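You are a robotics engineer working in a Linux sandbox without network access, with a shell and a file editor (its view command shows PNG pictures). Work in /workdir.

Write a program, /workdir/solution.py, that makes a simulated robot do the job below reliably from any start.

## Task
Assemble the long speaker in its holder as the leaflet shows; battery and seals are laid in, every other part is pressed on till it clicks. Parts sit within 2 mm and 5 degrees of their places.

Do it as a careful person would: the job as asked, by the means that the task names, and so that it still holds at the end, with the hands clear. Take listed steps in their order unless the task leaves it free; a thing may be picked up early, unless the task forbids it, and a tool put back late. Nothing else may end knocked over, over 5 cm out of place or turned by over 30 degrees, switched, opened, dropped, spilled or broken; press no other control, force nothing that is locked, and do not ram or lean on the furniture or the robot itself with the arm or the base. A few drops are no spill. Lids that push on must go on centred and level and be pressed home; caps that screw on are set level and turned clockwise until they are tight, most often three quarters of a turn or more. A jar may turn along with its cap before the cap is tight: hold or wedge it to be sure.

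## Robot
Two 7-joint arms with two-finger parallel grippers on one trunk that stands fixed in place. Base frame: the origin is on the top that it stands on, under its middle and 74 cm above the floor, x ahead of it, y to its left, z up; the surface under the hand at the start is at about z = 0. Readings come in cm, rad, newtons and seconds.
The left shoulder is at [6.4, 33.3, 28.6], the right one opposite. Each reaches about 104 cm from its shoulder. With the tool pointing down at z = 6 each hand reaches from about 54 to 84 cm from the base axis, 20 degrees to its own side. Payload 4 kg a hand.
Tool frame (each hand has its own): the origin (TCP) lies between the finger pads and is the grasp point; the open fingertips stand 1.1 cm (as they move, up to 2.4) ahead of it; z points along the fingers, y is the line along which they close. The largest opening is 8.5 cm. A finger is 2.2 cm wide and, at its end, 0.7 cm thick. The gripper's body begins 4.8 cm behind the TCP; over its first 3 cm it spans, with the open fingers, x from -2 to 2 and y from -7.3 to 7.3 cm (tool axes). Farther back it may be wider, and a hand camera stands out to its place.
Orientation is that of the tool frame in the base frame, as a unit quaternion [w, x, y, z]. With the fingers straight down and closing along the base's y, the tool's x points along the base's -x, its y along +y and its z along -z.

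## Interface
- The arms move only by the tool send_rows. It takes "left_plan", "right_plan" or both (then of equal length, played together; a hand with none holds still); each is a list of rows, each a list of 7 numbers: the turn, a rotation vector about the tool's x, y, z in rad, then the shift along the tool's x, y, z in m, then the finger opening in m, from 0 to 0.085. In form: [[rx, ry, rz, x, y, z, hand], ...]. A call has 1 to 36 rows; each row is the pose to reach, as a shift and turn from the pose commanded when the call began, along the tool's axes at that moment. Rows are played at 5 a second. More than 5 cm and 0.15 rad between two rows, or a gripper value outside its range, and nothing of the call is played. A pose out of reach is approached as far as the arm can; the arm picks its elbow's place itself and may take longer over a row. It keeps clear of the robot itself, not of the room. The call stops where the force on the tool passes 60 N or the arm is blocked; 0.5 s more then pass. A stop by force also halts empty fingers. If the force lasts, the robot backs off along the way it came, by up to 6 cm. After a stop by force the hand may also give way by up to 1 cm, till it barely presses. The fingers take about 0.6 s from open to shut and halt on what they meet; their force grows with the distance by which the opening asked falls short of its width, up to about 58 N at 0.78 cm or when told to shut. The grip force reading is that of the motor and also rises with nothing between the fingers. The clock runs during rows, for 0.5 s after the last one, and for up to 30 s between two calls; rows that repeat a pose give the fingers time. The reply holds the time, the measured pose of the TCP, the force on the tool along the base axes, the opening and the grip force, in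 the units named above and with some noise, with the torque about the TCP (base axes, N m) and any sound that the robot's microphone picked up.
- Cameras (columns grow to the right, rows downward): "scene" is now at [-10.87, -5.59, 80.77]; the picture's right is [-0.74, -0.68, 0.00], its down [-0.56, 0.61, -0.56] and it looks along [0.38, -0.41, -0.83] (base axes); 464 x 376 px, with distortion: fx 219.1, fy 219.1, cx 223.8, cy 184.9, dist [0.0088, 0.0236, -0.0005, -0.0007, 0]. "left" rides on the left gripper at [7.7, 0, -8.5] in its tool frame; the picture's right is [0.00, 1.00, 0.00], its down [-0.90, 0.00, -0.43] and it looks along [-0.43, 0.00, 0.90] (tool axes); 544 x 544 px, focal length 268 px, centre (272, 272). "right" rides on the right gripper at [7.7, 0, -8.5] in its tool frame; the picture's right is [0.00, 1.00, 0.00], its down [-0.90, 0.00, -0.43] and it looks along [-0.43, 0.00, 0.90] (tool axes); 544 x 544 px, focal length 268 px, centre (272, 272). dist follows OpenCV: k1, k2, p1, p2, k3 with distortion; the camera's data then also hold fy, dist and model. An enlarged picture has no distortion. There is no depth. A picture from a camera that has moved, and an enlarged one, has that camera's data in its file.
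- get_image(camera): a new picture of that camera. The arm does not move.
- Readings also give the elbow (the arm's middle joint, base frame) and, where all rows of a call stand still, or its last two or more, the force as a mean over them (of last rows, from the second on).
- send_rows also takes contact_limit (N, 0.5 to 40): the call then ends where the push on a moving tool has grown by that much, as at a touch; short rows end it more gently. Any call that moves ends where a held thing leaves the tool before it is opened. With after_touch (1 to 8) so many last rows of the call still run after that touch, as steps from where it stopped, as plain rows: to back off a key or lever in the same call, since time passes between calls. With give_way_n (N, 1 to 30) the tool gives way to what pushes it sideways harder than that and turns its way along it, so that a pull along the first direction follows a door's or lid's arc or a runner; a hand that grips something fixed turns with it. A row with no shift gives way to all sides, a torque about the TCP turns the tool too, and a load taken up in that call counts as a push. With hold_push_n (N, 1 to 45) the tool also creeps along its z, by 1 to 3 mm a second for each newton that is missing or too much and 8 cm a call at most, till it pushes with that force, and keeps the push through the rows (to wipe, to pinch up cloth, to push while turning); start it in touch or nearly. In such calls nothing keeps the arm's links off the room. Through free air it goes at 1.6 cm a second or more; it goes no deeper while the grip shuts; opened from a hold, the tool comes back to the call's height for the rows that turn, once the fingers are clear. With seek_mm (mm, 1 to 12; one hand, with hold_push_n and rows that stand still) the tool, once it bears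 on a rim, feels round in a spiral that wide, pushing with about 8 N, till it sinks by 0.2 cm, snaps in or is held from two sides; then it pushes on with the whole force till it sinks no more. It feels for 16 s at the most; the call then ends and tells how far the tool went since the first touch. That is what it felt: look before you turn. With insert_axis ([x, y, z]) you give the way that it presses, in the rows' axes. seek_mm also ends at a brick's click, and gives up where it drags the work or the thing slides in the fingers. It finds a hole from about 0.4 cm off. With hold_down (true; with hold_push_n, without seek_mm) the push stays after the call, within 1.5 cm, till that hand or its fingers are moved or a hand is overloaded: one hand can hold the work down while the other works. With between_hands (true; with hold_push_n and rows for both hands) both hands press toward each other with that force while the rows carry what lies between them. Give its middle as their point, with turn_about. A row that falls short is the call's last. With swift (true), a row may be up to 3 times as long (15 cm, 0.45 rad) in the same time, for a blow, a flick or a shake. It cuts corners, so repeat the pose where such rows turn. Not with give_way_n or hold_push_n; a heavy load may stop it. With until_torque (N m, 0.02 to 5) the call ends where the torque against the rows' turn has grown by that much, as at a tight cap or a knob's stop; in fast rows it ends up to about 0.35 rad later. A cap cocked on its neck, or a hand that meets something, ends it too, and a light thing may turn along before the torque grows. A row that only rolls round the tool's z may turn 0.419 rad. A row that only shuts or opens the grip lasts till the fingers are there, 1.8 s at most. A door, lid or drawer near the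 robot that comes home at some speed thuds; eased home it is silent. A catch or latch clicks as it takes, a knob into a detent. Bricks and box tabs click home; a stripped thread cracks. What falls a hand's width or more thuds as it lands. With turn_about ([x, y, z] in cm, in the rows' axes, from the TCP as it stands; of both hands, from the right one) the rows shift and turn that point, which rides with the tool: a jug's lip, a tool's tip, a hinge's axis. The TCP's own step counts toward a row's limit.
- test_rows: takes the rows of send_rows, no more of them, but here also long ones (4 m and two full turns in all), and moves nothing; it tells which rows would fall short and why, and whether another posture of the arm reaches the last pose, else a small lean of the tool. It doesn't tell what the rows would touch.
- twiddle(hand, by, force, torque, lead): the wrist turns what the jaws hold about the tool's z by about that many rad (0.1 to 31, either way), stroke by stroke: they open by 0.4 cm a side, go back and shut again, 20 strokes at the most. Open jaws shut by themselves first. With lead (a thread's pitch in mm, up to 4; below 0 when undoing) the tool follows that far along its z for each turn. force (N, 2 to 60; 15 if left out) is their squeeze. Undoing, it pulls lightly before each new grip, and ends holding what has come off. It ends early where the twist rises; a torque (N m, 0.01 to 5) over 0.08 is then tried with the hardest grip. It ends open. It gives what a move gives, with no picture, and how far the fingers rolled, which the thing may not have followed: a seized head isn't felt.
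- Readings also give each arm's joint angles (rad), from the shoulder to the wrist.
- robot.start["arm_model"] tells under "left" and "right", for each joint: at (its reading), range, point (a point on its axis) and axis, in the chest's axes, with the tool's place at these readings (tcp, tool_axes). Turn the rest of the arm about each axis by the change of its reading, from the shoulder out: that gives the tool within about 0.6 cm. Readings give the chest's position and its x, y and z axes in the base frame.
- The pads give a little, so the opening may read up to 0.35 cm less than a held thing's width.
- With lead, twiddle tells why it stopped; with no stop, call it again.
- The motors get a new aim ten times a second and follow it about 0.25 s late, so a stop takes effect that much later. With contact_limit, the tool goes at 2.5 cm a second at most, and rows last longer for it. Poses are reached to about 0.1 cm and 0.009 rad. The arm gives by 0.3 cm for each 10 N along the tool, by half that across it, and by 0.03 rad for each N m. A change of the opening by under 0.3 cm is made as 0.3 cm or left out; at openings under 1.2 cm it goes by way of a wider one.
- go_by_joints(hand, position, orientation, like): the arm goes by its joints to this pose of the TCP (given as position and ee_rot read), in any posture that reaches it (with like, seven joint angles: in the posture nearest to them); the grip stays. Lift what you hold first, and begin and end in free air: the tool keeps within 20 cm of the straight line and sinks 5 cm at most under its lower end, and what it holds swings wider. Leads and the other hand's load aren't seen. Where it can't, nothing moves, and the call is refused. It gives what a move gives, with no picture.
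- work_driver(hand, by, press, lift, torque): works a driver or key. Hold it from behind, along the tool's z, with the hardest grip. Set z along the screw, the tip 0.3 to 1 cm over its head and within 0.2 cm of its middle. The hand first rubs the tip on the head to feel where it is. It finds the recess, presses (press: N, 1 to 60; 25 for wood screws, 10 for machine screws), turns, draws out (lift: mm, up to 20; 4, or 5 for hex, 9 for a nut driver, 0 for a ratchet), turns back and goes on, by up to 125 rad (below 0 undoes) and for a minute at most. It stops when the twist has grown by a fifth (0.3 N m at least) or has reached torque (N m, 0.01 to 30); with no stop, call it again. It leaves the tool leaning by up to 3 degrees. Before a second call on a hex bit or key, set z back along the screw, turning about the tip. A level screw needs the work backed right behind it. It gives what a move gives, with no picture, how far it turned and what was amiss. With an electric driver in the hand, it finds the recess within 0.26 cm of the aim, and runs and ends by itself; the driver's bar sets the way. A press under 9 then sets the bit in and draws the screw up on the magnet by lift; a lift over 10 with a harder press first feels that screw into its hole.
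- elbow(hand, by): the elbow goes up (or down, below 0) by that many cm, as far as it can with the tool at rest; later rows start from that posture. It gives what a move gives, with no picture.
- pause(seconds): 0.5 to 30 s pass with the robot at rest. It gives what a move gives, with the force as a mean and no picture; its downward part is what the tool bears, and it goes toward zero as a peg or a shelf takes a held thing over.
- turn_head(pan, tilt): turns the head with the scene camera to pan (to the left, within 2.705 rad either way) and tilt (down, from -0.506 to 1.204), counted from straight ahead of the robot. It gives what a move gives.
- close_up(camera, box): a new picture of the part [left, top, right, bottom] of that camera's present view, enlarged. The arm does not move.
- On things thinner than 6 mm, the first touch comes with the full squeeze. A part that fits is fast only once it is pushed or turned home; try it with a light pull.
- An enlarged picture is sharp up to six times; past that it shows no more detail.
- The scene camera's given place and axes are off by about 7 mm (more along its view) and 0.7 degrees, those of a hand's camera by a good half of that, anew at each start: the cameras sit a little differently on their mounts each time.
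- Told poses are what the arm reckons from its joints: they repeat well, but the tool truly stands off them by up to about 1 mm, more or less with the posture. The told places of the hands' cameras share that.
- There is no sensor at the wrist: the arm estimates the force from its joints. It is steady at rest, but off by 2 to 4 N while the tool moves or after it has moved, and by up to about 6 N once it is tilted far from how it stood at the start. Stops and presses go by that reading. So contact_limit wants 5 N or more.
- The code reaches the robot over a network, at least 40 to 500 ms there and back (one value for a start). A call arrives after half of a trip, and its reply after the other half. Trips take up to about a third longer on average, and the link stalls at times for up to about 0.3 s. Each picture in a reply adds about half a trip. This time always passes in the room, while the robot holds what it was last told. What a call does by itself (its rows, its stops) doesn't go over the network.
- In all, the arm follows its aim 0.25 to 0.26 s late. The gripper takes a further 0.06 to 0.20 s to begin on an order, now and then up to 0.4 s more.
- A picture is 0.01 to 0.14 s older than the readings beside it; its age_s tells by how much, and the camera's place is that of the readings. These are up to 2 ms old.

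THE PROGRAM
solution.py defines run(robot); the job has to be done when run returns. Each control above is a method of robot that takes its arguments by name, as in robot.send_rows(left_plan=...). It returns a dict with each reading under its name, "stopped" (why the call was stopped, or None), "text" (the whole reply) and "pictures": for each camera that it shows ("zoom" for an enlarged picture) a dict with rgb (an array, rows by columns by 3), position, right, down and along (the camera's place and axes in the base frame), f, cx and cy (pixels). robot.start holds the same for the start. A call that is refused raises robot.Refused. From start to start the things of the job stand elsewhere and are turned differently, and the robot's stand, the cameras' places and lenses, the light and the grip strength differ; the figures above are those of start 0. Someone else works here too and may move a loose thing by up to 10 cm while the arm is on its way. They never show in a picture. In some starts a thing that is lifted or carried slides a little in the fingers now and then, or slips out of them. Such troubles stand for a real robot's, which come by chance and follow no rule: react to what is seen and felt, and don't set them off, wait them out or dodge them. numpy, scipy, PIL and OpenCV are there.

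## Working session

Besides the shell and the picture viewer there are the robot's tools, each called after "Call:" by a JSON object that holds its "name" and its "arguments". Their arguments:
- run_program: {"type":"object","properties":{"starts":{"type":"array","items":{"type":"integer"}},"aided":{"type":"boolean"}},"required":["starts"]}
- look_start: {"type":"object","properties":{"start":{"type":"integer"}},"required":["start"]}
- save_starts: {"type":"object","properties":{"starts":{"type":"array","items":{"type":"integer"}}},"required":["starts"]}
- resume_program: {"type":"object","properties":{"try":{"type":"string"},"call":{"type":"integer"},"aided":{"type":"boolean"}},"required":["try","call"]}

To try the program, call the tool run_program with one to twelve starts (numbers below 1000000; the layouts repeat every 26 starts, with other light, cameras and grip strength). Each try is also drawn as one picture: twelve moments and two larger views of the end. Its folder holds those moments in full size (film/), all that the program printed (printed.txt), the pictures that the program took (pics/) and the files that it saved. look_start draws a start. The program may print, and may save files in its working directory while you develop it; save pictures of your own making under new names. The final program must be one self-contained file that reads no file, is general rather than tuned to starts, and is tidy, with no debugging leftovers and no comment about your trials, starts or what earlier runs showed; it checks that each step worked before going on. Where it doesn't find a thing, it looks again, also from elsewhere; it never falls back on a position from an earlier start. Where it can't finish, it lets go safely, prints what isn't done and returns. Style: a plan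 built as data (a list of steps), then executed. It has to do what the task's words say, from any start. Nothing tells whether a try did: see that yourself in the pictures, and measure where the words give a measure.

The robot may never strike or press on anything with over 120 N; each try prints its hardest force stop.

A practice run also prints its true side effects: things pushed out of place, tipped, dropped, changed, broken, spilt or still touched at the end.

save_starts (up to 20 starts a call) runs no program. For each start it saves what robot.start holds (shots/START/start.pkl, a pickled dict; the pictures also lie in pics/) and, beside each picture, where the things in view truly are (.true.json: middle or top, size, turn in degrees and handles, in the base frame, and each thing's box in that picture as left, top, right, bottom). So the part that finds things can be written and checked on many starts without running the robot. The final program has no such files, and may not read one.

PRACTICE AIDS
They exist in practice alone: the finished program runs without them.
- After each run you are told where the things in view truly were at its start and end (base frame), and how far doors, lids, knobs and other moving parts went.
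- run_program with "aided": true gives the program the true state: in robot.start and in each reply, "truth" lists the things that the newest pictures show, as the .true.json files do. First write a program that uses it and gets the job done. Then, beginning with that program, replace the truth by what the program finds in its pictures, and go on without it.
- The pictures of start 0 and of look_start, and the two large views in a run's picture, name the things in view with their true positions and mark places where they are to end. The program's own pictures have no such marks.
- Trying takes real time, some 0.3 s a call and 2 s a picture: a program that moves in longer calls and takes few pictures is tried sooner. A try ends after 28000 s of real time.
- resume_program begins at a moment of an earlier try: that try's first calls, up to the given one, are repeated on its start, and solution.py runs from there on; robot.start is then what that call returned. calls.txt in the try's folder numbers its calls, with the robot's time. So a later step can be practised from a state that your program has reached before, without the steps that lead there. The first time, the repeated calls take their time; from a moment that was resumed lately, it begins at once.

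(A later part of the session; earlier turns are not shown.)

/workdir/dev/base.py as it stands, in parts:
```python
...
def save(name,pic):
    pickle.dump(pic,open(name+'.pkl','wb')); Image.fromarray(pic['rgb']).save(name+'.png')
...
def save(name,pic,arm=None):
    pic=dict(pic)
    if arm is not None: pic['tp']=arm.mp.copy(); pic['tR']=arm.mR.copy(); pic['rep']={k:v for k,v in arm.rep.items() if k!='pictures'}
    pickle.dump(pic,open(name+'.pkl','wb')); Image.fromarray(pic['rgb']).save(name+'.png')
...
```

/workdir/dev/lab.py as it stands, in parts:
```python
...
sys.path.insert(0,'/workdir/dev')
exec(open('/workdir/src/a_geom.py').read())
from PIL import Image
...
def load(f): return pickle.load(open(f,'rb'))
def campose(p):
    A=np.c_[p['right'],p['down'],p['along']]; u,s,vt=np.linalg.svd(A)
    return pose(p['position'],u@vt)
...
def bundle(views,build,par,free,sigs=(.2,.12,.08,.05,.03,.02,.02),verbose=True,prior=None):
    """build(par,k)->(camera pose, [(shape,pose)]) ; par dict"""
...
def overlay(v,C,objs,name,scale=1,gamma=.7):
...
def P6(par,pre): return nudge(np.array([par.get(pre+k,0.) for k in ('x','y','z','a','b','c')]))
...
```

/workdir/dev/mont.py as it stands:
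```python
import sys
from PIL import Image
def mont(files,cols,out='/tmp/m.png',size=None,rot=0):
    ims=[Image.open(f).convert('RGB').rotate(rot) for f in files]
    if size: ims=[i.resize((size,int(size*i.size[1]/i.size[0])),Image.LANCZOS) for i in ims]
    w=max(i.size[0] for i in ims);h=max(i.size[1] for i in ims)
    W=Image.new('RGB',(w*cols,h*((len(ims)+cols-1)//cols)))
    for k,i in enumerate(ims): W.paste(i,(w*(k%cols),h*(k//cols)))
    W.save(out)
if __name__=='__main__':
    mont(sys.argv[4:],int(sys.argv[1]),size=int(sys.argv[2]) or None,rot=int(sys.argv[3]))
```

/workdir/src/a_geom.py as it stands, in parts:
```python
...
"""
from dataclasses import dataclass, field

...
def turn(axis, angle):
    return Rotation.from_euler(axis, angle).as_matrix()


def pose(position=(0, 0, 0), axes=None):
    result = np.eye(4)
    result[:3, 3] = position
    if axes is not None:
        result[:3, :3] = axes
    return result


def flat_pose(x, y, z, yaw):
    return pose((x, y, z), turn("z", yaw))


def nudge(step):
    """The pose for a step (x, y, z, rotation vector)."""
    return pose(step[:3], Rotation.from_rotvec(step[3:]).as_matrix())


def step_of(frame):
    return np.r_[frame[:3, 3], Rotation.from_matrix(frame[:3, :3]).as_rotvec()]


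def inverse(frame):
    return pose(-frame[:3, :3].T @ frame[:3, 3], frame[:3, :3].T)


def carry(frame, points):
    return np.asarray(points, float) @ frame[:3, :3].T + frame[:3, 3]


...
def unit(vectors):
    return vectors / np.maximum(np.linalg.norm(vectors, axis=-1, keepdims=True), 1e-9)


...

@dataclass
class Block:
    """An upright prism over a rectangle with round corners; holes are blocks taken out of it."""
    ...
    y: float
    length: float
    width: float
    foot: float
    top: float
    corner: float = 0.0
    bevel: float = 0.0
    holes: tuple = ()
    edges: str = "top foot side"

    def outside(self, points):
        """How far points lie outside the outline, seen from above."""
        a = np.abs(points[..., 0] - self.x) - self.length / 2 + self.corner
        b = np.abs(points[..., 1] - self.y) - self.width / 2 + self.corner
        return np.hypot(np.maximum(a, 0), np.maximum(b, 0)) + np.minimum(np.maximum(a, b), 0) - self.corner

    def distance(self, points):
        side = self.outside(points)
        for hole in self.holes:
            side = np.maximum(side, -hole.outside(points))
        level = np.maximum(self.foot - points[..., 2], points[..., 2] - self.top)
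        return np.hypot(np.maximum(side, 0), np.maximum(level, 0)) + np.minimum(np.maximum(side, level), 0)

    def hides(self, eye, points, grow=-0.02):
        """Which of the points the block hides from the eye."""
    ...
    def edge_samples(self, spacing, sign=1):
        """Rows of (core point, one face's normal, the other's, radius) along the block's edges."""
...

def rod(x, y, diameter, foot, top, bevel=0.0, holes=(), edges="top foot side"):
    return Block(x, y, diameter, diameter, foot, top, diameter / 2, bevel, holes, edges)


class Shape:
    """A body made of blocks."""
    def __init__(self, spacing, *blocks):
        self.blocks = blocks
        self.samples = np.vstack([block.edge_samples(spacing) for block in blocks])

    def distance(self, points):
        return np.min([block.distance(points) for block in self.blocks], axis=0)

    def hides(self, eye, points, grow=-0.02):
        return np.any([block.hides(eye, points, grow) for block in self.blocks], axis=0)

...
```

View /tmp/m.png

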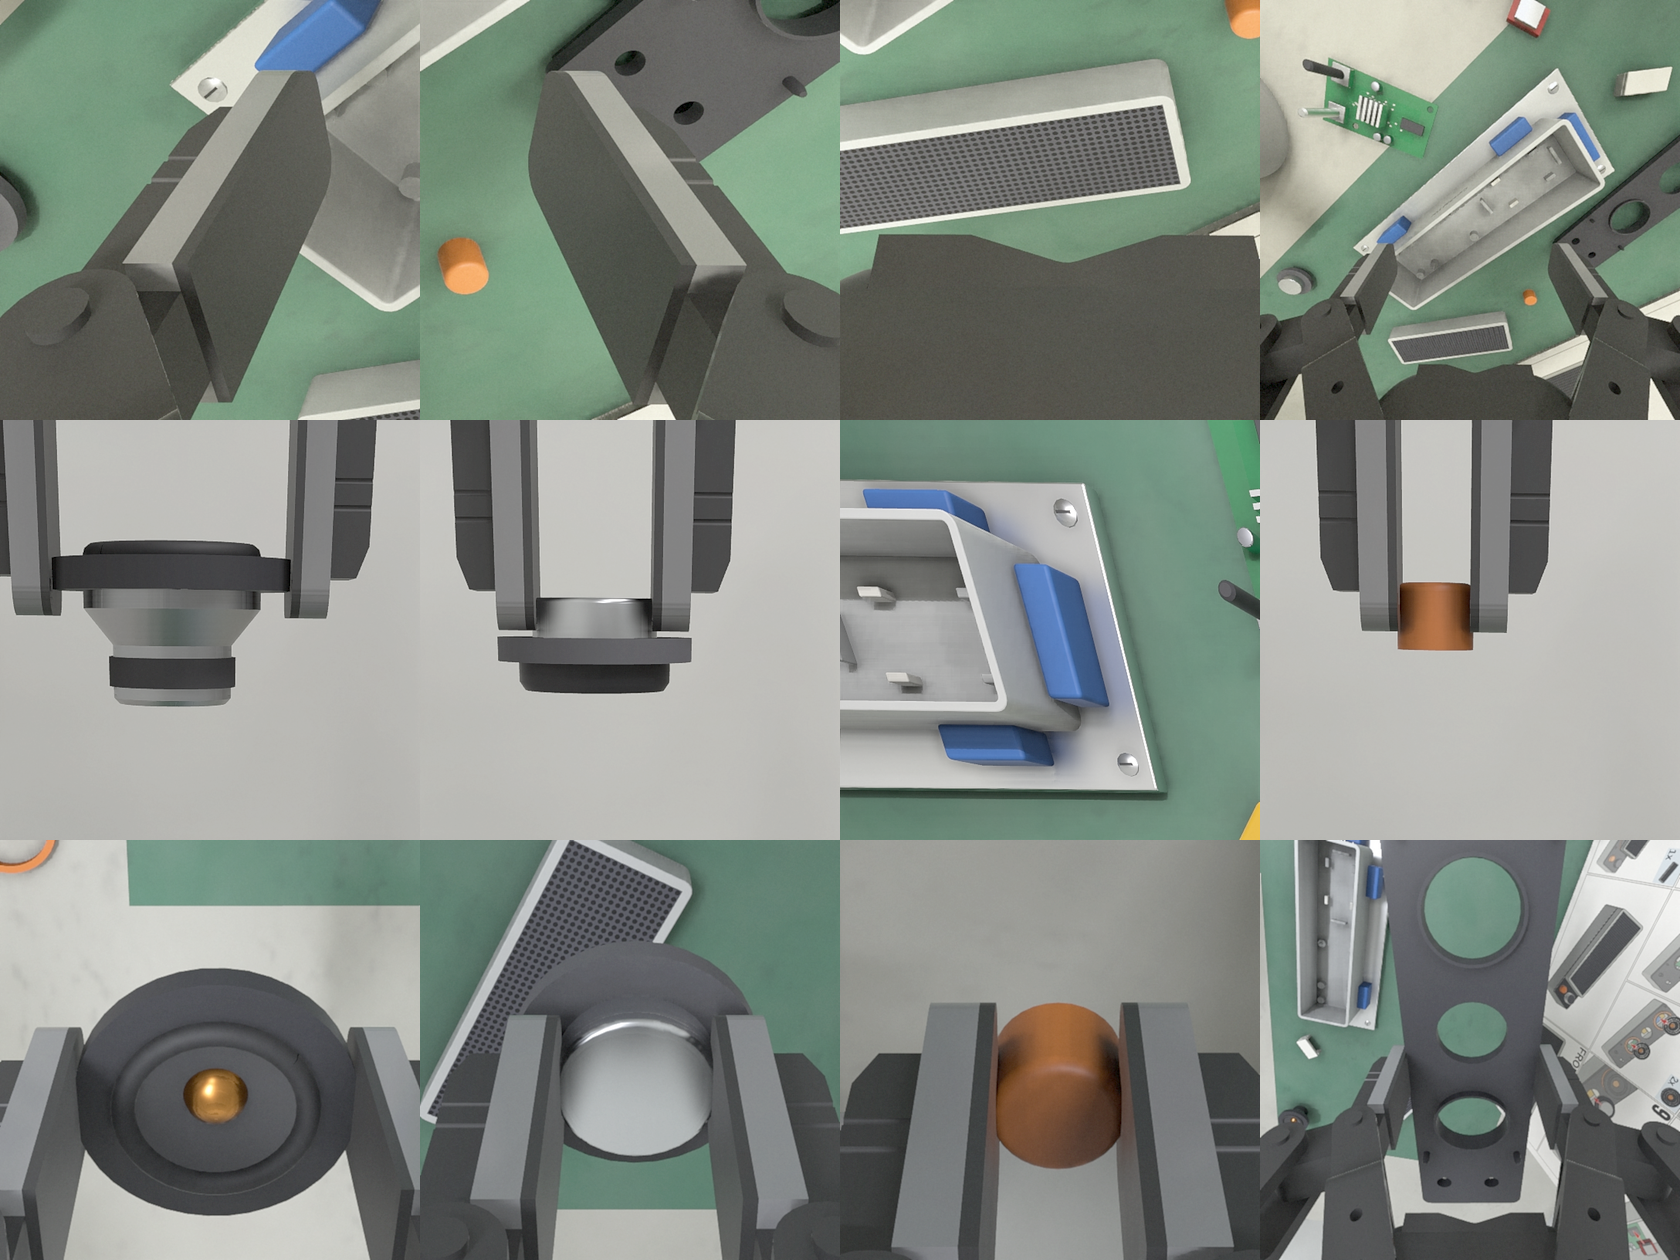

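```bash
cd /workdir && python - <<'E'
import sys; sys.path.insert(0,'dev')
from lab import *
for s in (0,1,2,3,4,5,26,27):
    st=load(f'shots/{s}/start.pkl')
    for side in ('left','right'):
        p=st['pictures'][side]; m=st['arm_model'][side]
        ch=pose(st['chest position'],np.array(st['chest axes']).T)
        q=st[side+'_ee_rot']; T=pose(st[side+'_position'],Rotation.from_quat(q,scalar_first=True).as_matrix())
        M=inverse(T)@campose(p); print(s,side,step_of(M),p['f'],p['cx'],p['cy'],p.get('dist'))
print({k:v for k,v in p.items() if k!='rgb'}); print({k:v for k,v in st['pictures']['scene'].items() if k!='rgb'})
p=load('runs/007_start16/clip0.pkl'); print({k:v for k,v in p.items() if k not in('rgb','rep')})
E
cat dev/cal3.py | head -40; grep -n "Shape(" dev/cal4.py | cut -c1-600
```

```text
0 left [ 7.75   0.037 -8.5   -0.349 -0.349  1.541] 267.9 272.0 272.0 None
0 right [ 7.65   0.06  -8.44  -0.35  -0.349  1.541] 267.9 272.0 272.0 None
1 left [ 7.7   -0.05  -8.47  -0.348 -0.348  1.542] 267.9 272.0 272.0 None
1 right [ 7.75  -0.001 -8.44  -0.35  -0.348  1.544] 267.9 272.0 272.0 None
2 left [ 7.77   0.03  -8.48  -0.349 -0.349  1.542] 267.9 272.0 272.0 None
2 right [ 7.676  0.065 -8.431 -0.348 -0.348  1.543] 267.9 272.0 272.0 None
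3 left [ 7.683  0.05  -8.485 -0.349 -0.349  1.541] 267.9 272.0 272.0 None
3 right [ 7.644  0.037 -8.449 -0.35  -0.351  1.54 ] 267.9 272.0 272.0 None
4 left [ 7.71  -0.02  -8.5   -0.35  -0.349  1.544] 267.9 272.0 272.0 None
4 right [ 7.7    0.05  -8.44  -0.35  -0.35   1.543] 267.9 272.0 272.0 None
5 left [ 7.75   0.004 -8.47  -0.349 -0.35   1.541] 267.9 272.0 272.0 None
5 right [ 7.69   0.092 -8.43  -0.348 -0.35   1.541] 267.9 272.0 272.0 None
26 left [ 7.61  -0.03  -8.48  -0.349 -0.348  1.543] 267.9 272.0 272.0 None
26 right [ 7.738 -0.1   -8.425 -0.35  -0.349  1.542] 267.9 272.0 272.0 None
27 left [ 7.64   0.06  -8.51  -0.349 -0.349  1.542] 267.9 272.0 272.0 None
27 right [ 7.6   -0.038 -8.42  -0.348 -0.349  1.541] 267.9 272.0 272.0 None
{'position': array([ 13.  , -78.14,  33.68]), 'right': array([0.001, 1.   , 0.001]), 'down': array([ 0.903, -0.001,  0.43 ]), 'along': array([ 0.43 ,  0.001, -0.903]), 'f': 267.9, 'cx': 272.0, 'cy': 272.0, 'age_s': 0.017}
{'position': array([-12.05,  -5.99,  80.34]), 'right': array([-0.835, -0.551,  0.   ]), 'down': array([-0.473,  0.717, -0.513]), 'along': array([ 0.282, -0.428, -0.859]), 'f': 172.0, 'cx': 223.8, 'cy': 184.9, 'fy': 172.0, 'dist': array([ 0.009,  0.024, -0.001, -0.001,  0.   ]), 'model': 'radial', 'age_s': 0.038}
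{'position': array([33.9 , 25.92, 15.97]), 'right': array([ 0.001, -1.   ,  0.002]), 'down': array([-0.904, -0.   ,  0.429]), 'along': array([-0.429, -0.002, -0.904]), 'f': 1601.5, 'cx': 276.8, 'cy': -278.0, 'age_s': 0.013, 'tp': array([26.22, 25.95,  7.51]), 'tR': array([[ 1.   , -0.   ,  0.002],
       [ 0.   , -1.   , -0.002],
       [ 0.002,  0.002, -1.   ]])}
from lab import *
views=[load(f) for f in sorted(glob.glob('/workdir/runs/006_start16/S*.pkl'))]
NS=len(views)
views+=[load(f) for f in sorted(glob.glob('/workdir/runs/006_start16/T*.pkl'))]
grp=list(range(NS))+[0]*3+[6]*3
par=dict(L=19,W=5.6,wall=.3,r=.5,ri=.2,**{k:0. for k in K6('c')+K6('s')})
par.update(cx=-.116,cy=.231,cz=.511,ca=.001,cb=-.003,sx=.043,sy=-.054)
geo=dict(fl=1.1,r1=-8.6,r2=-1.6,rt=.25,rw=1.6,rz=1.6,l1=-7.3,l2=-3.6,ll=.8,lw=.3,lv=1.35,lz=1.6,wv=1.35,wz=1.6,p1=1.3,p2=6.6,p3=8.65,pv=1.75,pd=.8,pz=1.6,
  bu=6.6,bl=3.0,bv=3.35,bw=1.,bz=2.6,eu=10.05,el=3.,PL=23.6,PW=9.6,Pz=.8,pin=2.1,pind=.16)
par.update(geo)
def shape(p,lvl):
    B=[Block(0,0,p['L'],p['W'],.8,4.8,p['r'],0,(Block(0,0,p['L']-2*p['wall'],p['W']-2*p['wall'],1,4.8,p['ri'],edges='top'),),edges='top')]
    if lvl:
        f=p['fl']
        B+=[Block(p[k],0,p['rt'],p['rw'],f,p['rz'],0,.04,edges='top side') for k in ('r1','r2')]
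        for s in (1,-1):
            B+=[Block(p['l1'],s*p['lv'],p['ll'],p['lw'],f,p['lz'],0,.04,edges='top side'),Block(p['l2'],s*p['wv'],p['ll'],p['lw'],f,p['wz'],0,.04)]
            B+=[rod(p[k],s*p['pv'],p['pd'],f,p['pz'],edges='top') for k in ('p1','p2','p3')]
            B+=[Block(t*p['bu'],s*p['bv'],p['bl'],p['bw'],p['Pz'],p['bz'],0,.15) for t in (1,-1)]
            B+=[Block(s*p['eu'],0,p['bw'],p['el'],p['Pz'],p['bz'],0,.15)]
        B+=[rod(p['p1'],-p['pv'],p['pind'],p['pz'],p['pin'],edges='top'),rod(p['p2'],p['pv'],p['pind'],p['pz'],p['pin'],edges='top')]
        B+=[Block(0,0,p['PL'],p['PW'],0,p['Pz'],edges='top')]
    return Shape(.15,*B)
lvl=0
def build(p):
    sh=shape(p,lvl); T=flat_pose(19,10,0,-np.pi/2)@P6(p,'s')
    return lambda k:(campose(views[k])@P6(p,'c')@P6(p,f'_{grp[k]}'),[(sh,T)])
V=views; views=V[:NS]
par=bundle(views,build,par,K6('c')+['sx','sy','sc'],sigs=(.05,.03,.03))
pickle.dump(par,open('/workdir/dev/cal16.pkl','wb'))
vk=[k for g in range(NS) for k in K6(f'_{g}')]
for k in vk: par[k]=0.
pr={k:(.03 if k[-1] in 'xyz' else .001) for k in vk}
par=bundle(views,build,par,vk,sigs=(.03,.02),prior=pr)
print(np.array([par[k] for k in vk]).reshape(-1,6).std(0))
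views=V; lvl=1
par=bundle(views,build,par,list(geo),sigs=(.2,.15,.1,.07,.05,.03,.02))
b=build(par)
mont([overlay(views[k],*b(k),f'/tmp/o{k}.png') for k in (3,7,14,15,16,17)],3)
18: lambda p:Shape(.08,Block(0,0,p['L'],p['W'],0,p['t'],holes=(rod(p['h1'],-p['hv'],p['hd'],0,p['t'],edges='top'),rod(p['h2'],p['hv'],p['hd'],0,p['t'],edges='top'))),
23: lambda p:Shape(.1,Block(0,0,p['L'],p['W'],p['z0'],p['z1'],p['r'],holes=(rod(p['d1'],0,p['D'],p['z0'],p['z1'],edges='foot'),rod(p['d3'],0,p['D'],p['z0'],p['z1'],edges='foot'),rod(p['d2'],0,p['Dm'],p['z0'],p['z1']),rod(p['su'],p['sv'],p['sd'],p['z0'],p['z1']),rod(p['su'],-p['sv'],p['sd'],p['z0'],p['z1']))),
26: lambda p:Shape(.05,Block(0,0,p['L'],p['W'],p['gz'],p['z']),*[Block(0,s*(p['W']+p['g'])/4,p['L'],(p['W']-p['g'])/2,0,p['gz'],edges='foot side') for s in (1,-1)],Block(p['cu'],0,p['cl'],p['cw'],p['z'],p['cz'])))
28: lambda p:Shape(.05,Block(0,0,p['L'],p['W'],p['gz'],p['z'],0,p['b'],edges='top side'),*[Block(0,s*(p['W']+p['g'])/4,p['L'],(p['W']-p['g'])/2,0,p['gz'],edges='foot side') for s in (1,-1)]))
30: lambda p:Shape(.08,Block(0,0,p['L'],p['W'],0,p['z'],p['b'],p['b']),Block(0,0,p['L']-2*p['c'],p['W']-.3,0,p['z'],edges='top')),show=(1,2))
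33: lambda p:Shape(.1,Block(0,0,p['L'],p['W'],0,p['z'],p['r']),Block(0,0,p['L']-2*p['f'],p['W']-2*p['f'],1,p['mz'],edges='top')),show=(0,1))
34:o+=fit('disc',(12.9,-10.5,0),dict(D=3.6,z0=.5,z1=.8,d=2.2,z=1.6),lambda p:Shape(.05,rod(0,0,p['D'],p['z0'],p['z1']),rod(0,0,p['d'],p['z1'],p['z'],.08,edges='top side')),round_=True)
35:o+=fit('knob',(37.1,-22.3,0),dict(D=2.,z=1.5,b=.1),lambda p:Shape(.05,rod(0,0,p['D'],0,p['z'],p['b'])),round_=True,show=(1,))
36:o+=fit('button',(31.9,8.,0),dict(D=1.4,z=1.1,b=.1),lambda p:Shape(.05,rod(0,0,p['D'],0,p['z'],p['b'])),round_=True,show=(1,))
37:o+=fit('seal',(23.1,-17,0),dict(D=4.4,z=.4,d=3.7),lambda p:Shape(.05,rod(0,0,p['D'],0,p['z'],holes=(rod(0,0,p['d'],0,p['z']),))),round_=True,show=(1,))
```

```bash
cd /workdir && python - <<'E'
import sys; sys.path.insert(0,'dev')
from lab import *
for side in ('left','right'):
  A=[];B=[]
  for s in range(28):
    st=load(f'shots/{s}/start.pkl')
    p=st['pictures'][side]; m=st['arm_model'][side]
    T=pose((0,0,28.58))@pose(m['tcp'],np.array(m['tool_axes']).T)
    A.append(step_of(inverse(T)@campose(p))); B.append(np.array(st[side+'_position'])-T[:3,3])
  print(side,np.mean(A,0),np.std(A,0),np.mean(B,0),np.std(B,0))
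E
grep -n "" runs/007_start16/solution.py | tail -25 | cut -c1-220
```

```text
left [ 7.69   0.026 -8.482 -0.349 -0.349  1.542] [0.058 0.042 0.012 0.001 0.001 0.001] [-0.002  0.005 -0.006] [0.011 0.011 0.01 ]
right [ 7.656  0.005 -8.426 -0.349 -0.349  1.542] [0.042 0.052 0.013 0.001 0.001 0.001] [ 0.012  0.001 -0.005] [0.021 0.014 0.01 ]
67:    pic=dict(pic)
68:    if arm is not None: pic['tp']=arm.mp.copy(); pic['tR']=arm.mR.copy(); pic['rep']={k:v for k,v in arm.rep.items() if k!='pictures'}
69:    pickle.dump(pic,open(name+'.pkl','wb')); Image.fromarray(pic['rgb']).save(name+'.png')
70:def zoom_at(robot,arm,P,rad,name):
71:    c=campic(arm); u=proj(c,P); h=min(272,max(45.5,c['f']*rad/((np.array(P)-c['position'])@c['along'])))
72:    u=np.clip(u,h,544-h)
73:    r=robot.close_up(camera=arm.side,box=[float(u[0]-h),float(u[1]-h),float(u[0]+h),float(u[1]+h)]); save(name,r['pictures']['zoom'],arm); return r
74:def settle(a):
75:    r=a.r.pause(seconds=0.5); a.upd(r); return r
76:def run(robot):
77:    a=Arm(robot,'right')
78:    parts=[('battery',[4.3,21.7,.8],4,-176),('module',[10.5,21.9,.5],2,-153),('clip',[18.9,26,.7],2.2,-34),('baffle',[28,23.6,.9],10.5,-80),('board',[7.9,9.9,1.8],5.2,-152),
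79:      ('button',[31.9,8,.6],1.5,0),('grille',[31.4,-3.9,.8],8.6,-118),('disc',[12.9,-10.5,.8],2.5,0),('knob',[37.1,-22.3,.8],1.7,0),('seal',[23.1,-17,.2],2.8,0),('driver',[-4.6,-10.5,1.3],3,0)]
80:    for name,C,rad,py in parts:
81:        C=np.array(C)
82:        n=0
83:        for yaw,off,z in [(180,0,8 if rad<5 else 13),(180,15,7.5),(270,15,7.5),(310,13,7.5),(150,13,7.5)]:
84:            R=Rz(yaw)@DOWN
85:            p=C+R[:,0]*(off-7.7); p[2]=z
86:            if p[0]>44 or np.hypot(p[0],p[1])<14 or p[1]>31: continue
87:            if ik('right',p,R) is None: continue
88:            a.go(a.p*[1,1,0]+[0,0,16])
89:            if jump(a,p*[1,1,0]+[0,0,16],R) is None: continue
90:            a.go(p,extra=1)
91:            zoom_at(robot,a,C,rad,f'{name}{n}'); n+=1
```

```bash
cd /workdir && python - <<'E'
import sys; sys.path.insert(0,'dev')
from lab import *
parts=[('battery',[4.3,21.7,.8],4,-176),('module',[10.5,21.9,.5],2,-153),('clip',[18.9,26,.7],2.2,-34),('baffle',[28,23.6,.9],10.5,-80),('board',[7.9,9.9,1.8],5.2,-152),
      ('button',[31.9,8,.6],1.5,0),('grille',[31.4,-3.9,.8],8.6,-118),('disc',[12.9,-10.5,.8],2.5,0),('knob',[37.1,-22.3,.8],1.7,0),('seal',[23.1,-17,.2],2.8,0),('driver',[-4.6,-10.5,1.3],3,0)]
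M=pose((7.7,0,-8.5),np.array([[0,1,0],[-.9022,0,-.4313],[-.4313,0,.9022]]).T)
A=[];B=[]
for name,C,rad,py in parts:
  for f in sorted(glob.glob(f'runs/007_start16/{name}?.pkl')):
    p=load(f); best=None
    for yaw,off,z in [(180,0,8 if rad<5 else 13),(180,15,7.5),(270,15,7.5),(310,13,7.5),(150,13,7.5)]:
        R=turn('z',np.radians(yaw))@np.diag([-1.,1,-1]); q=np.array(C)+R[:,0]*(off-7.7); q[2]=z
        if np.linalg.norm(q-p['tp'])<.5: best=pose(q,R)
    a=step_of(inverse(best)@campose(p)@inverse(M)); b=step_of(inverse(best)@pose(p['tp'],p['tR']))
    A.append(a);B.append(b)
A=np.array(A);B=np.array(B);print(A.mean(0),A.std(0));print(B.mean(0),B.std(0)); print([np.corrcoef(A[:,i],B[:,i])[0,1].round(2) for i in range(6)])
print(np.c_[A,B][:10]*100)
E
```

```text
[-0.027  0.044  0.088  0.     0.001  0.001] [0.045 0.073 0.024 0.002 0.002 0.003]
[-0.007  0.005  0.02  -0.    -0.     0.001] [0.025 0.037 0.026 0.002 0.003 0.003]
[np.float64(0.64), np.float64(0.79), np.float64(0.68), np.float64(0.93), np.float64(0.95), np.float64(0.97)]
[[ -1.02    9.412   7.063   0.005  -0.121   0.071   1.      2.      1.     -0.     -0.2    -0.   ]
 [  0.788   8.099   9.787   0.072  -0.027   0.427   2.      1.      0.     -0.     -0.2     0.4  ]
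 [ -0.483  10.179   8.718   0.168  -0.036  -0.293  -1.592   3.229   4.      0.193  -0.052  -0.355]
 [ -2.149  11.48    9.029  -0.068  -0.255   0.532   1.      3.      3.     -0.     -0.4     0.6  ]
 [  0.323  12.832   8.723   0.015  -0.294   0.205   2.274   7.925   2.     -0.103  -0.386   0.224]
 [  2.594  10.045   5.328  -0.145   0.304  -0.105   2.      5.     -1.     -0.2     0.2    -0.   ]
 [  0.8     7.723   8.9     0.211   0.248  -0.538  -2.592   1.497   1.      0.245   0.141  -0.6  ]
 [ -2.831   8.284  10.847  -0.061   0.371   0.291  -4.      3.      8.     -0.2     0.4     0.4  ]
 [ -7.06    7.269   6.64   -0.04    0.344   0.27   -4.     -1.      0.      0.      0.4     0.4  ]
 [-13.562   1.854  14.477  -0.101  -0.067   0.261  -5.      4.      7.     -0.141  -0.141   0.283]]
```

```bash
cd /workdir && cat > dev/cal7.py <<'E'
from lab import *
cal=load('/workdir/dev/cal16.pkl'); R='/workdir/runs/007_start16/'
views=[load(R+'driver0.pkl')]
par=dict(D=4.4,z0=2.0,z1=2.5,so=3.3,si=2.45,sz=2.7,dd=1.,dz=2.6,sx=0.,sy=0.,md=2.2,m0=.35,m1=.85,cz=2.5)
def shape(p): return Shape(.06,rod(0,0,p['D'],p['z0'],p['z1']),rod(0,0,p['so'],p['z1']-.2,p['sz'],.2,edges='top'),rod(0,0,p['si'],2,p['cz'],edges='top'),rod(0,0,p['dd'],2,p['dz'],edges='top'),rod(0,0,p['md'],p['m0'],p['m1']))
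def build(p):
    sh=shape(p); T=flat_pose(-4.6+p['sx'],-10.5+p['sy'],0,0)
    return lambda k:(campose(views[k])@P6(cal,'c'),[(sh,T)])
par=bundle(views,build,par,['sx','sy'],sigs=(.15,.1,.05))
par=bundle(views,build,par,['sx','sy','D','z0'],sigs=(.05,.03,.02))
b=build(par); overlay(views[0],*b(0),'/tmp/o0.png',gamma=.5)
mont(['/tmp/o0.png',R+'driver0.png',R+'knob1.png',R+'module0.png',R+'clip1.png',R+'board0.png'],3)
E
cd dev && python cal7.py
```

```text
rms 0.027 meanw 0.702 279 {'sx': -0.037, 'sy': -0.105}
rms 0.007 meanw 0.597 279 {'sx': -0.07, 'sy': -0.102, 'D': 4.357, 'z0': 2.0}
```

View /tmp/m.png

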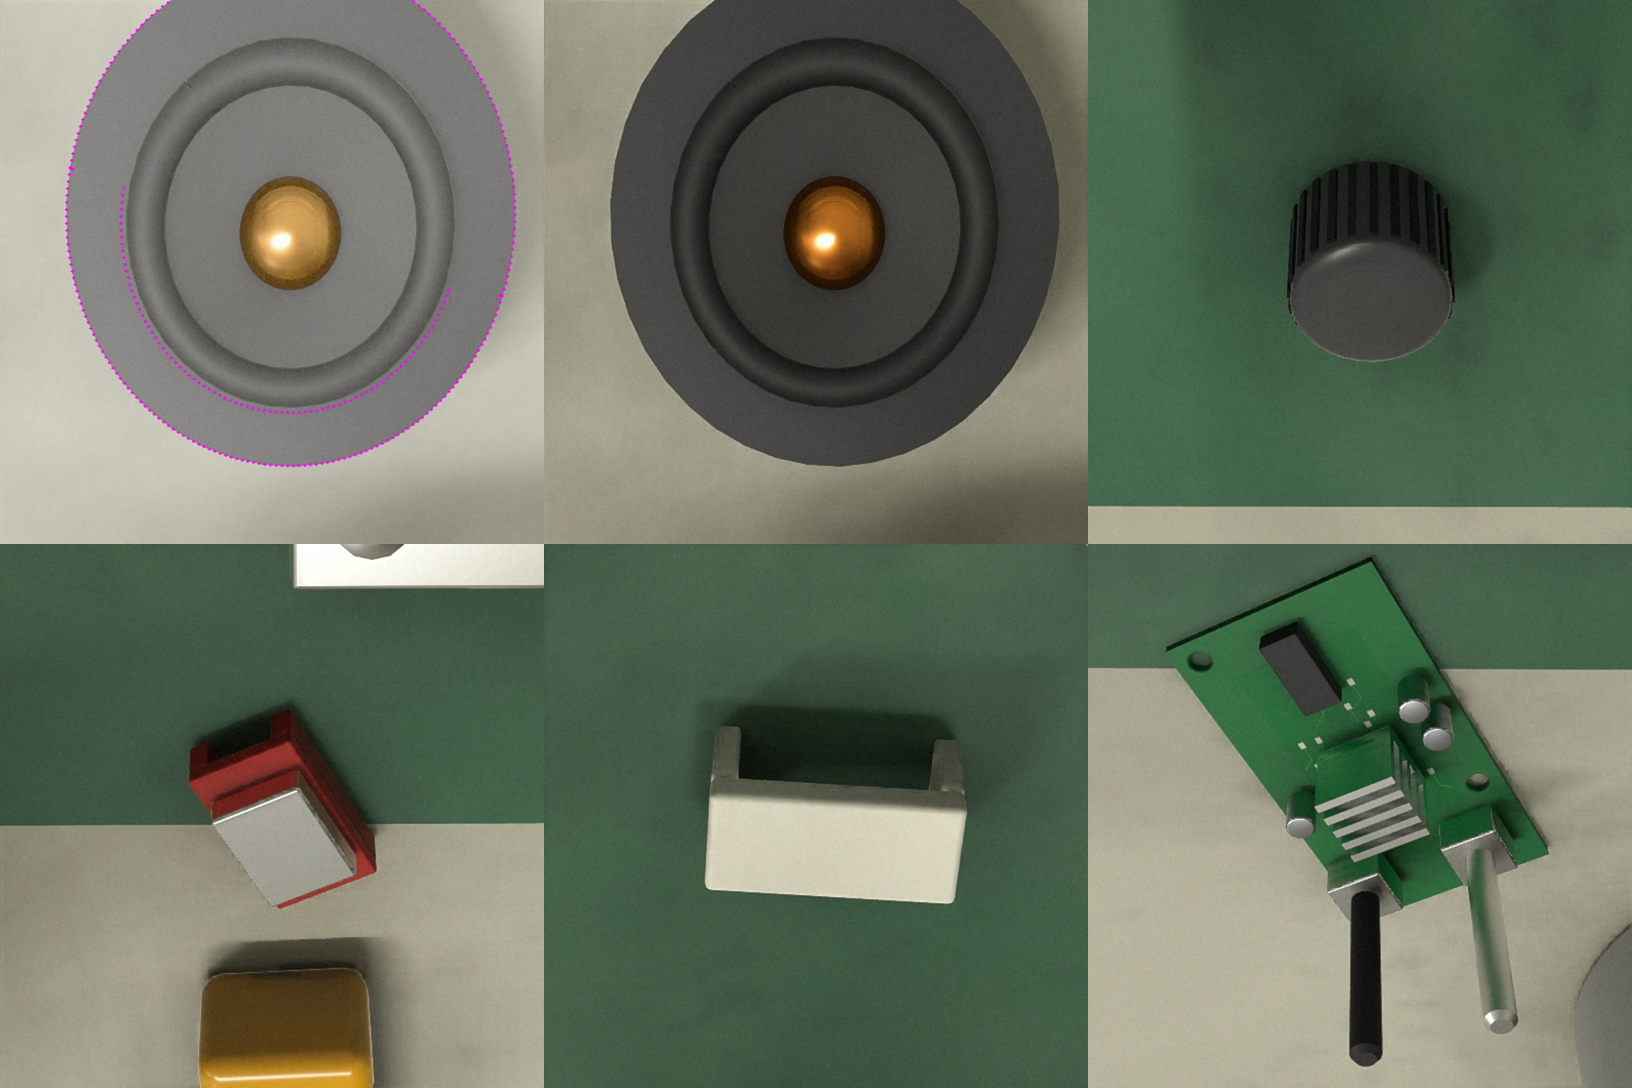

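```bash
cd /workdir && python - <<'E'
s=open('src/a_geom.py').read()
s=s.replace("from dataclasses import dataclass, field","from dataclasses import dataclass, field, replace\nfrom functools import cache")
s=s.replace('''    edges: str = "top foot side"

    def outside''','''    edges: str = "top foot side"
    colour: str = ""

    def moved(self, x, y, z):
        return replace(self, x=self.x + x, y=self.y + y, foot=self.foot + z, top=self.top + z,
                       holes=tuple(hole.moved(x, y, z) for hole in self.holes))

    def outside''')
s=s.replace('''def rod(x, y, diameter, foot, top, bevel=0.0, holes=(), edges="top foot side"):
    return Block(x, y, diameter, diameter, foot, top, diameter / 2, bevel, holes, edges)
''','''def rod(x, y, diameter, foot, top, **rest):
    return Block(x, y, diameter, diameter, foot, top, diameter / 2, **rest)
''')
s=s.replace('''        self.samples = np.vstack([block.edge_samples(spacing) for block in blocks])
''','''        self.samples = np.vstack([block.edge_samples(spacing) for block in blocks])
        self.low = np.min([(b.x - b.length / 2, b.y - b.width / 2, b.foot) for b in blocks], axis=0)
        self.high = np.max([(b.x + b.length / 2, b.y + b.width / 2, b.top) for b in blocks], axis=0)
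        self.middle = (self.low + self.high) / 2
        self.corners = np.stack(np.meshgrid(*zip(self.low, self.high)), axis=-1).reshape(-1, 3)
        self.radius = np.linalg.norm(self.high - self.low) / 2
''')
s=s.replace("@dataclass\nclass Block","@dataclass(frozen=True)\nclass Block")
open('src/a_geom.py','w').write(s)
E
cat > src/b_models.py <<'E'


# ---------------------------------------------------------------- the speaker and its parts

BOTH = (1, -1)
ALONG, ACROSS = 0.0, np.pi / 2


@dataclass(frozen=True)
class Grip:
    """Where the fingers take a part: at x, closing in a direction, on faces between two heights."""
    x: float
    direction: float
    width: float
    low: float
    high: float
    slack: float = 0.5
    squeeze: float = 0.9


@dataclass(frozen=True, eq=False)
class Kind:
    """A kind of part; it looks the same in so many turns about its upright axis."""
    name: str
    shape: Shape
    turns: int
    grips: tuple


ROUND = 24

SHELL = Shape(
    0.12,
    Block(0, 0, 19, 5.6, 0.8, 4.8, 0.5, edges="top", colour="grey",
          holes=(Block(0, 0, 18.4, 5, 1.2, 4.8, 0.2, edges="top"),)),
    Block(0, 0, 19, 5.6, 0.8, 1.2, 0.5, edges="", colour="grey"),
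    *(Block(x, 0, 0.25, 1.6, 1.2, 1.9, edges="top") for x in (-8.375, -1.625)),
    *(Block(x, 1.3 * side, 0.8, 0.3, 1.2, 1.9, edges="top") for x in (-7.2, -3.6) for side in BOTH),
    *(rod(x, 1.7 * side, 0.8, 1.2, 1.8, edges="top") for x in (1.2, 6.4, 8.4) for side in BOTH))

HOLDER = Shape(
    0.2,
    Block(0, 0, 23.6, 9.6, 0, 0.8, edges="top"),
    *(Block(6.5 * end, 3.41 * side, 2.95, 1.15, 0.8, 2.6, bevel=0.15, colour="blue") for end in BOTH for side in BOTH),
    *(Block(10.11 * end, 0, 1.15, 2.95, 0.8, 2.6, bevel=0.15, colour="blue") for end in BOTH))

BATTERY = Kind("battery", Shape(
    0.08,
    Block(0, 0, 6.4, 2.2, 0, 1.6, 0.3, 0.3, colour="amber"),
    Block(0, 0, 4.8, 1.6, 1.5, 1.61, edges="", colour="blue")),
    2, (Grip(0, ACROSS, 2.2, 0.75, 1.3, slack=0.06),))

CLIP = Kind("clip", Shape(
    0.05,
    Block(0, 0, 1.4, 2.9, 1.0, 1.3, bevel=0.06, edges="top side", colour="white"),
    *(Block(0, 1.3 * side, 1.4, 0.3, 0, 1.0, edges="foot side") for side in BOTH)),
    2, (Grip(0, ALONG, 1.4, 0.75, 1.3),))

BOARD = Kind("board", Shape(
    0.08,
    Block(0, 0, 8.2, 4.4, 0, 0.16, colour="green",
          holes=(rod(-3.6, -1.7, 0.47, 0, 0.16, edges="top"), rod(1.6, 1.7, 0.47, 0, 0.16, edges="top"))),
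    Block(-2.7, 0, 1.8, 0.8, 0.16, 0.56, colour="black"),
    *(Block(0.2 + 0.3525 * fin, 0, 0.19, 1.6, 0.16, 1.56, edges="top") for fin in range(-2, 3)),
    *(Block(2.8, y, 1.2, 1.2, 0.16, 0.86, edges="top") for y in (1.1, -1.5)),
    rod(2.8, 1.1, 0.6, 0.86, 4.35, bevel=0.12, edges="top side"),
    rod(2.8, -1.5, 0.6, 0.86, 4.15, bevel=0.12, edges="top side", colour="black"),
    *(rod(x, y, 0.56, 0.16, 0.86, edges="top") for x, y in ((-1.2, 1.6), (-0.4, 1.7), (0.4, -1.7)))),
    1, (Grip(0.2, ACROSS, 1.6, 0.96, 1.56, slack=0.4), Grip(0.2, ALONG, 1.6, 0.96, 1.56, slack=0.4)))

MODULE = Kind("module", Shape(
    0.05,
    Block(0, 0, 2.4, 1.4, 0.4, 0.6, edges="top side", colour="red"),
    *(Block(0, 0.575 * side, 2.4, 0.25, 0, 0.4, edges="foot side") for side in BOTH),
    Block(0, 0, 1.6, 1.15, 0.6, 1.0, edges="top side")),
    2, (Grip(0, ACROSS, 1.4, 0.12, 0.6),))

BAFFLE = Kind("baffle", Shape(
    0.1,
    Block(0, 0, 19, 5.6, 0.6, 1.0, 0.5, colour="black",
          holes=(*(rod(x, 0, 3.3, 0.6, 1.0, edges="foot") for x in (-6.6, 2.8)), rod(-1.9, 0, 2.85, 0.6, 1.0),
                 *(rod(7.6, y, 0.78, 0.6, 1.0) for y in (1.1, -1.5)))),
    *(rod(x, 0, 3.6, 1.0, 1.35, edges="top", holes=(rod(x, 0, 3.3, 1.0, 1.35, edges="top"),)) for x in (-6.6, 2.8)),
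    *(rod(x, 2.3 * side, 0.32, 1.0, 1.7, edges="") for x in (-9, 5.2) for side in BOTH),
    *(Block(0, 2.325 * side, 17, 0.25, 0, 0.6, edges="") for side in BOTH)),
    1, (Grip(0.3, ACROSS, 5.6, 0.3, 1.0, slack=0.8),))

SEAL = Kind("seal", Shape(
    0.06,
    rod(0, 0, 4.4, 0, 0.4, colour="orange", holes=(rod(0, 0, 3.7, 0, 0.4),))),
    ROUND, (Grip(0, ALONG, 4.4, 0.1, 0.4, squeeze=0.12),))

DRIVER = Kind("driver", Shape(
    0.06,
    rod(0, 0, 4.4, 2.0, 2.5, colour="black"),
    rod(0, 0, 3.2, 2.5, 2.55, edges="foot", holes=(rod(0, 0, 2.46, 2.5, 2.55, edges="foot"),)),
    rod(0, 0, 1.0, 2.5, 2.55, edges="top", colour="amber"),
    rod(0, 0, 3.2, 1.65, 2.0, edges=""),
    rod(0, 0, 2.2, 0, 1.65, edges="")),
    ROUND, (Grip(0, ALONG, 4.4, 1.85, 2.5),))

DISC = Kind("bass disc", Shape(
    0.06,
    rod(0, 0, 3.6, 0.5, 0.9, colour="black"),
    rod(0, 0, 2.2, 0.9, 1.6, bevel=0.08, edges="top side", colour="grey"),
    rod(0, 0, 2.75, 0, 0.5, edges="")),
    ROUND, (Grip(0, ALONG, 2.2, 1.0, 1.55),))

BUTTON = Kind("button", Shape(0.04, rod(0, 0, 1.4, 0, 1.1, bevel=0.08, colour="orange")),
              ROUND, (Grip(0, ALONG, 1.4, 0.25, 1.05),))

KNOB = Kind("knob", Shape(0.05, rod(0, 0, 1.97, 0, 1.5, bevel=0.1, colour="black")),
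            ROUND, (Grip(0, ALONG, 2.0, 0.4, 1.45),))

GRILLE = Kind("grille", Shape(
    0.1,
    Block(0, 0, 15.2, 5.6, 0, 1.6, 0.5, colour="grey", holes=(Block(0, 0, 14.36, 4.76, 1.5, 1.6, edges="top"),)),
    Block(0, 0, 14.36, 4.76, 1.3, 1.5, edges="", colour="black")),
    2, (Grip(0, ACROSS, 5.6, 0.4, 1.6, slack=0.8),))


# ---------------------------------------------------------------- the gripper

WIDE_OPEN = 8.5
DOWN = np.diag([-1.0, 1.0, -1.0])
MOUNT = pose((7.7, 0, -8.44), Rotation.from_euler("zy", (np.pi / 2, -0.4459)).as_matrix())


def tip_ahead(opening):
    """How far the fingertips stand ahead of the tool's origin."""
    return np.sqrt(33.05 - (opening / 2 - 0.57) ** 2) - 3.3


@cache
def gripper_shape(opening):
    """What the gripper hides from its own camera."""
    half, tip = opening / 2, tip_ahead(opening)
    fingers = [Block(0, side * (half + inner + thick / 2), wide, thick, tip - foot, tip - top, edges="")
               for side in BOTH
               for wide, inner, thick, top, foot in ((2.2, 0, 0.7, 0, 3.8), (1.5, 0.7, 0.7, 0.6, 3.8),
                                                     (2.8, 0.1, 3.4, 3.7, 6.5), (4.0, -0.3, 4.5, 5.5, 9.0))]
    return Shape(1.0, *fingers, Block(0, 0, 2.4, 8, -12, -4.8, edges=""), rod(0, 0, 7.6, -12, -7.2, edges=""))


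@cache
def gripper_balls(opening):
    """Balls (x, y, z, radius) in the tool's frame that cover the hand and keep it clear of things."""
    half, tip = opening / 2, tip_ahead(opening)
    pads = [(x, y, back, 0) for x in np.linspace(-1.1, 1.1, 5) for y in (0.12, 0.72) for back in (0, 0.5, 1.2, 2.0, 3.0)]
    carriers = [(x, 1.33, back, 0) for x in (-0.75, 0, 0.75) for back in (1.0, 1.7, 2.4, 3.1, 3.7)]
    knuckles = [(x, y, back, radius) for x in (-0.5, 0.5)
                for y, back, radius in ((1.2, 4.7, 0.9), (2.3, 5.3, 1.1), (2.0, 7.0, 1.8), (1.5, 9.0, 2.0))]
    fingers = [(x, side * (half + y), tip - back, radius) for x, y, back, radius in pads + carriers + knuckles
               for side in BOTH]
    body = [(0, 0, -7.3, 2.6), (0, 4.6, -9.5, 2.6), (0, -4.6, -9.5, 2.6), (8.2, 0, -9.8, 3.6), (5, 0, -12.5, 3.0),
            *((0, 0, -z, 4.8) for z in (12, 16, 20, 24, 28, 31))]
    return np.array(fingers + body)


class FingerEdges:
    """Edges of the wide open gripper that its own camera sees."""
    LINES = (((1.1, 4.88, -2.5), (1.1, 4.88, 0.4)), ((1.1, 4.39, -2.5), (1.1, 4.39, 0.4)),
             ((-1.1, 4.25, -2.4), (-1.1, 4.25, 0.4)), ((1.1, 4.45, -2.62), (1.1, 4.8, -2.62)),
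             ((0.95, 4.35, 0.84), (0.95, 4.8, 0.84)), ((1.13, 0.85, -4.87), (1.13, 1.4, -4.87)),
             ((1.13, 0.1, -5.045), (1.13, 0.7, -4.895)))

    def __init__(self):
        ends = np.array([np.multiply(line, (1, side, 1)) for line in self.LINES for side in BOTH])
        share = np.linspace(0, 1, 16)[:, None, None]
        self.points = (ends[:, 0] * (1 - share) + ends[:, 1] * share).reshape(-1, 3)
        self.directions = np.tile(unit(ends[:, 1] - ends[:, 0]), (len(share), 1))

    def edges_seen(self, eye):
        return self.points, self.directions
E
cat > src/c_vision.py <<'E'


# ---------------------------------------------------------------- fitting shapes to pictures

def camera_pose(picture):
    left, _, right = np.linalg.svd(np.c_[picture["right"], picture["down"], picture["along"]])
    return pose(picture["position"], left @ right)


class View:
    """A picture with its camera's pose, and the (shape, frame) pairs that may hide things in it."""

    def __init__(self, picture, camera, hiders=()):
        self.rgb, self.camera, self.hiders = picture["rgb"], camera, list(hiders)
        self.eye, self.size = camera[:3, 3], np.array(self.rgb.shape[1::-1])
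        self.focal, self.centre = picture["f"], np.array([picture["cx"], picture["cy"]]) - 0.5
        self.tone = np.log(cv2.GaussianBlur(self.rgb.astype(np.float32), (0, 0), 0.8) + 20)

    def depth(self, points):
        return np.maximum((points - self.eye) @ self.camera[:3, 2], 1e-3)

    def project(self, points):
        return self.centre + self.focal * ((points - self.eye) @ self.camera[:3, :2]) / self.depth(points)[..., None]

    def shows(self, points):
        pixels = self.project(points)
        seen = ((pixels > 4) & (pixels < self.size - 5)).all(1)
        for shape, frame in self.hiders:
            back = inverse(frame)
            seen[seen] = ~shape.hides(carry(back, self.eye), carry(back, points[seen]), 0.06)
        return seen

    def edges(self, shape, frame):
        """The shape's visible edge points, their pixels and the edges' normals in the picture."""
        points, directions = shape.edges_seen(carry(inverse(frame), self.eye))
        points, directions = carry(frame, points), directions @ frame[:3, :3].T
        seen = self.shows(points)
        points, pixels = points[seen], self.project(points[seen])
        tangents = unit(self.project(points + 1e-3 * directions[seen]) - pixels)
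        return points, pixels, tangents[:, ::-1] * (-1, 1)

    def nearest_edges(self, pixels, normals, reach):
        """For each pixel, the way along its normal to the likeliest edge, and that edge's weight."""
        span = int(3 * reach) + 3
        steps = np.arange(-span, span + 0.1, 0.5)
        line = pixels[:, None] + steps[:, None] * normals[:, None]
        aside = normals[:, None, ::-1] * (-1, 1)
        profile = np.mean([sample(self.tone, line + k * aside) for k in range(-2, 3)], axis=0)
        slope, steps = np.linalg.norm(profile[:, 4:] - profile[:, :-4], axis=2) / 2, steps[3:-3]
        before, here, after = slope[:, :-2], slope[:, 1:-1], slope[:, 2:]
        weight = (here >= before) * (here > after) * (here > 0.012) * here / (here + 0.06)
        weight = weight * np.exp(-steps ** 2 / (2 * reach ** 2))
        best = np.arange(len(pixels)), weight.argmax(1)
        bend = np.minimum(before[best] - 2 * here[best] + after[best], -1e-9)
        return steps[best[1]] + 0.5 * np.clip(0.5 * (before[best] - after[best]) / bend, -1, 1), weight[best]


def sample(image, pixels):
    return cv2.remap(image, pixels.astype(np.float32), None, cv2.INTER_LINEAR, borderMode=cv2.BORDER_REPLICATE)


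@dataclass
class Fit:
    frame: np.ndarray
    match: float


def fit(views, shape, frame, leeway, pivot=None, reach=0.15):
    """Moves the frame till the shape's edges lie on those in the views.

    The leeway tells how far it is likely to move along and about the pivot's axes.
    """
    pivot = frame if pivot is None else pivot
    held, stiffness = inverse(pivot) @ frame, np.diag(1 / np.maximum(leeway, 1e-5) ** 2)
    step, match = np.zeros(6), 0.0
    for width in np.geomspace(reach, 0.02, 5).tolist() + [0.02]:
        now = pivot @ nudge(step)
        rows = np.vstack([edge_rows(view, shape, now @ held, now, width) for view in views])
        if len(rows) < 12:
            return Fit(frame, 0.0)
        slopes, gaps, scales, weights = rows[:, :6], rows[:, 6], rows[:, 7], rows[:, 8]
        change = np.zeros(6)
        for _ in range(4):
            trust = weights / (1 + ((gaps - slopes @ change) / scales) ** 2) * 40 / len(rows) / (scales / 2) ** 2
            change = np.linalg.solve((slopes.T * trust) @ slopes + stiffness, (slopes.T * trust) @ gaps - stiffness @ step)
        step, match = step + change, weights.mean()
    return Fit(pivot @ nudge(step) @ held, match)


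def edge_rows(view, shape, frame, pivot, width):
    """For each edge point: its slopes by a step of the pivot, its gap, the gap's scale and a weight."""
    points, pixels, normals = view.edges(shape, frame)
    if len(points) < 3:
        return np.zeros((0, 9))
    pixel_size = view.depth(points) / view.focal
    reach = max(width / np.median(pixel_size), 1.0)
    gaps, weights = view.nearest_edges(pixels, normals, reach)
    outward = ((pixels - view.centre) * normals).sum(1) / view.focal
    slopes = np.c_[normals, -outward] @ view.camera[:3, :3].T @ pivot[:3, :3]
    return np.c_[slopes, np.cross(carry(inverse(pivot), points), slopes), gaps * pixel_size, reach * pixel_size, weights]
E
cat > dev/lab2.py <<'E'
import sys,pickle,glob,json,os,time
sys.path.insert(0,'/workdir/dev')
for _f in sorted(glob.glob('/workdir/src/*.py')): exec(compile(open(_f).read(),_f,'exec'))
from PIL import Image
from mont import mont
np.set_printoptions(precision=3,suppress=True,linewidth=200)
def load(f): return pickle.load(open(f,'rb'))
def overlay(v,objs,name,gamma=.7,scale=1):
    im=(255*(v.rgb/255.)**gamma).astype(np.uint8); im=cv2.resize(im,None,fx=scale,fy=scale,interpolation=cv2.INTER_CUBIC)
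    for sh,T in objs:
        for u in (v.edges(sh,T)[1]+.5)*scale-.5: cv2.circle(im,(int(u[0]*16),int(u[1]*16)),12,(255,0,255),-1,cv2.LINE_AA,4)
    Image.fromarray(im).save(name); return name
E
cat > dev/t1.py <<'E'
from lab2 import *
print(MOUNT)
ps=[load(f'/workdir/runs/006_start16/F{i}.pkl') for i in range(3)]
vs=[View(p,MOUNT) for p in ps]; F=FingerEdges()
t=time.time()
r=fit(vs,F,np.eye(4),[.3,.3,.5,.006,.006,.006],MOUNT,reach=.4); print(r.match,time.time()-t)
print(step_of(inverse(MOUNT)@inverse(r.frame)@MOUNT))
mont([overlay(v,[(F,r.frame)],f'/tmp/o{i}.png') for i,v in enumerate(vs)],3)
print([(p['f'],p['cx'],p['cy']) for p in ps])
E
cd dev && python t1.py
```

```text
[[ 0.    -0.902 -0.431  7.7  ]
 [ 1.     0.     0.     0.   ]
 [ 0.    -0.431  0.902 -8.44 ]
 [ 0.     0.     0.     1.   ]]
0.7394971898732176 0.04094099998474121
[-0.119  0.287  0.544  0.001 -0.003 -0.001]
[(971.6, 768.9, -65.3), (971.6, -224.9, -65.3), (888.6, 272.0, -358.2)]
```

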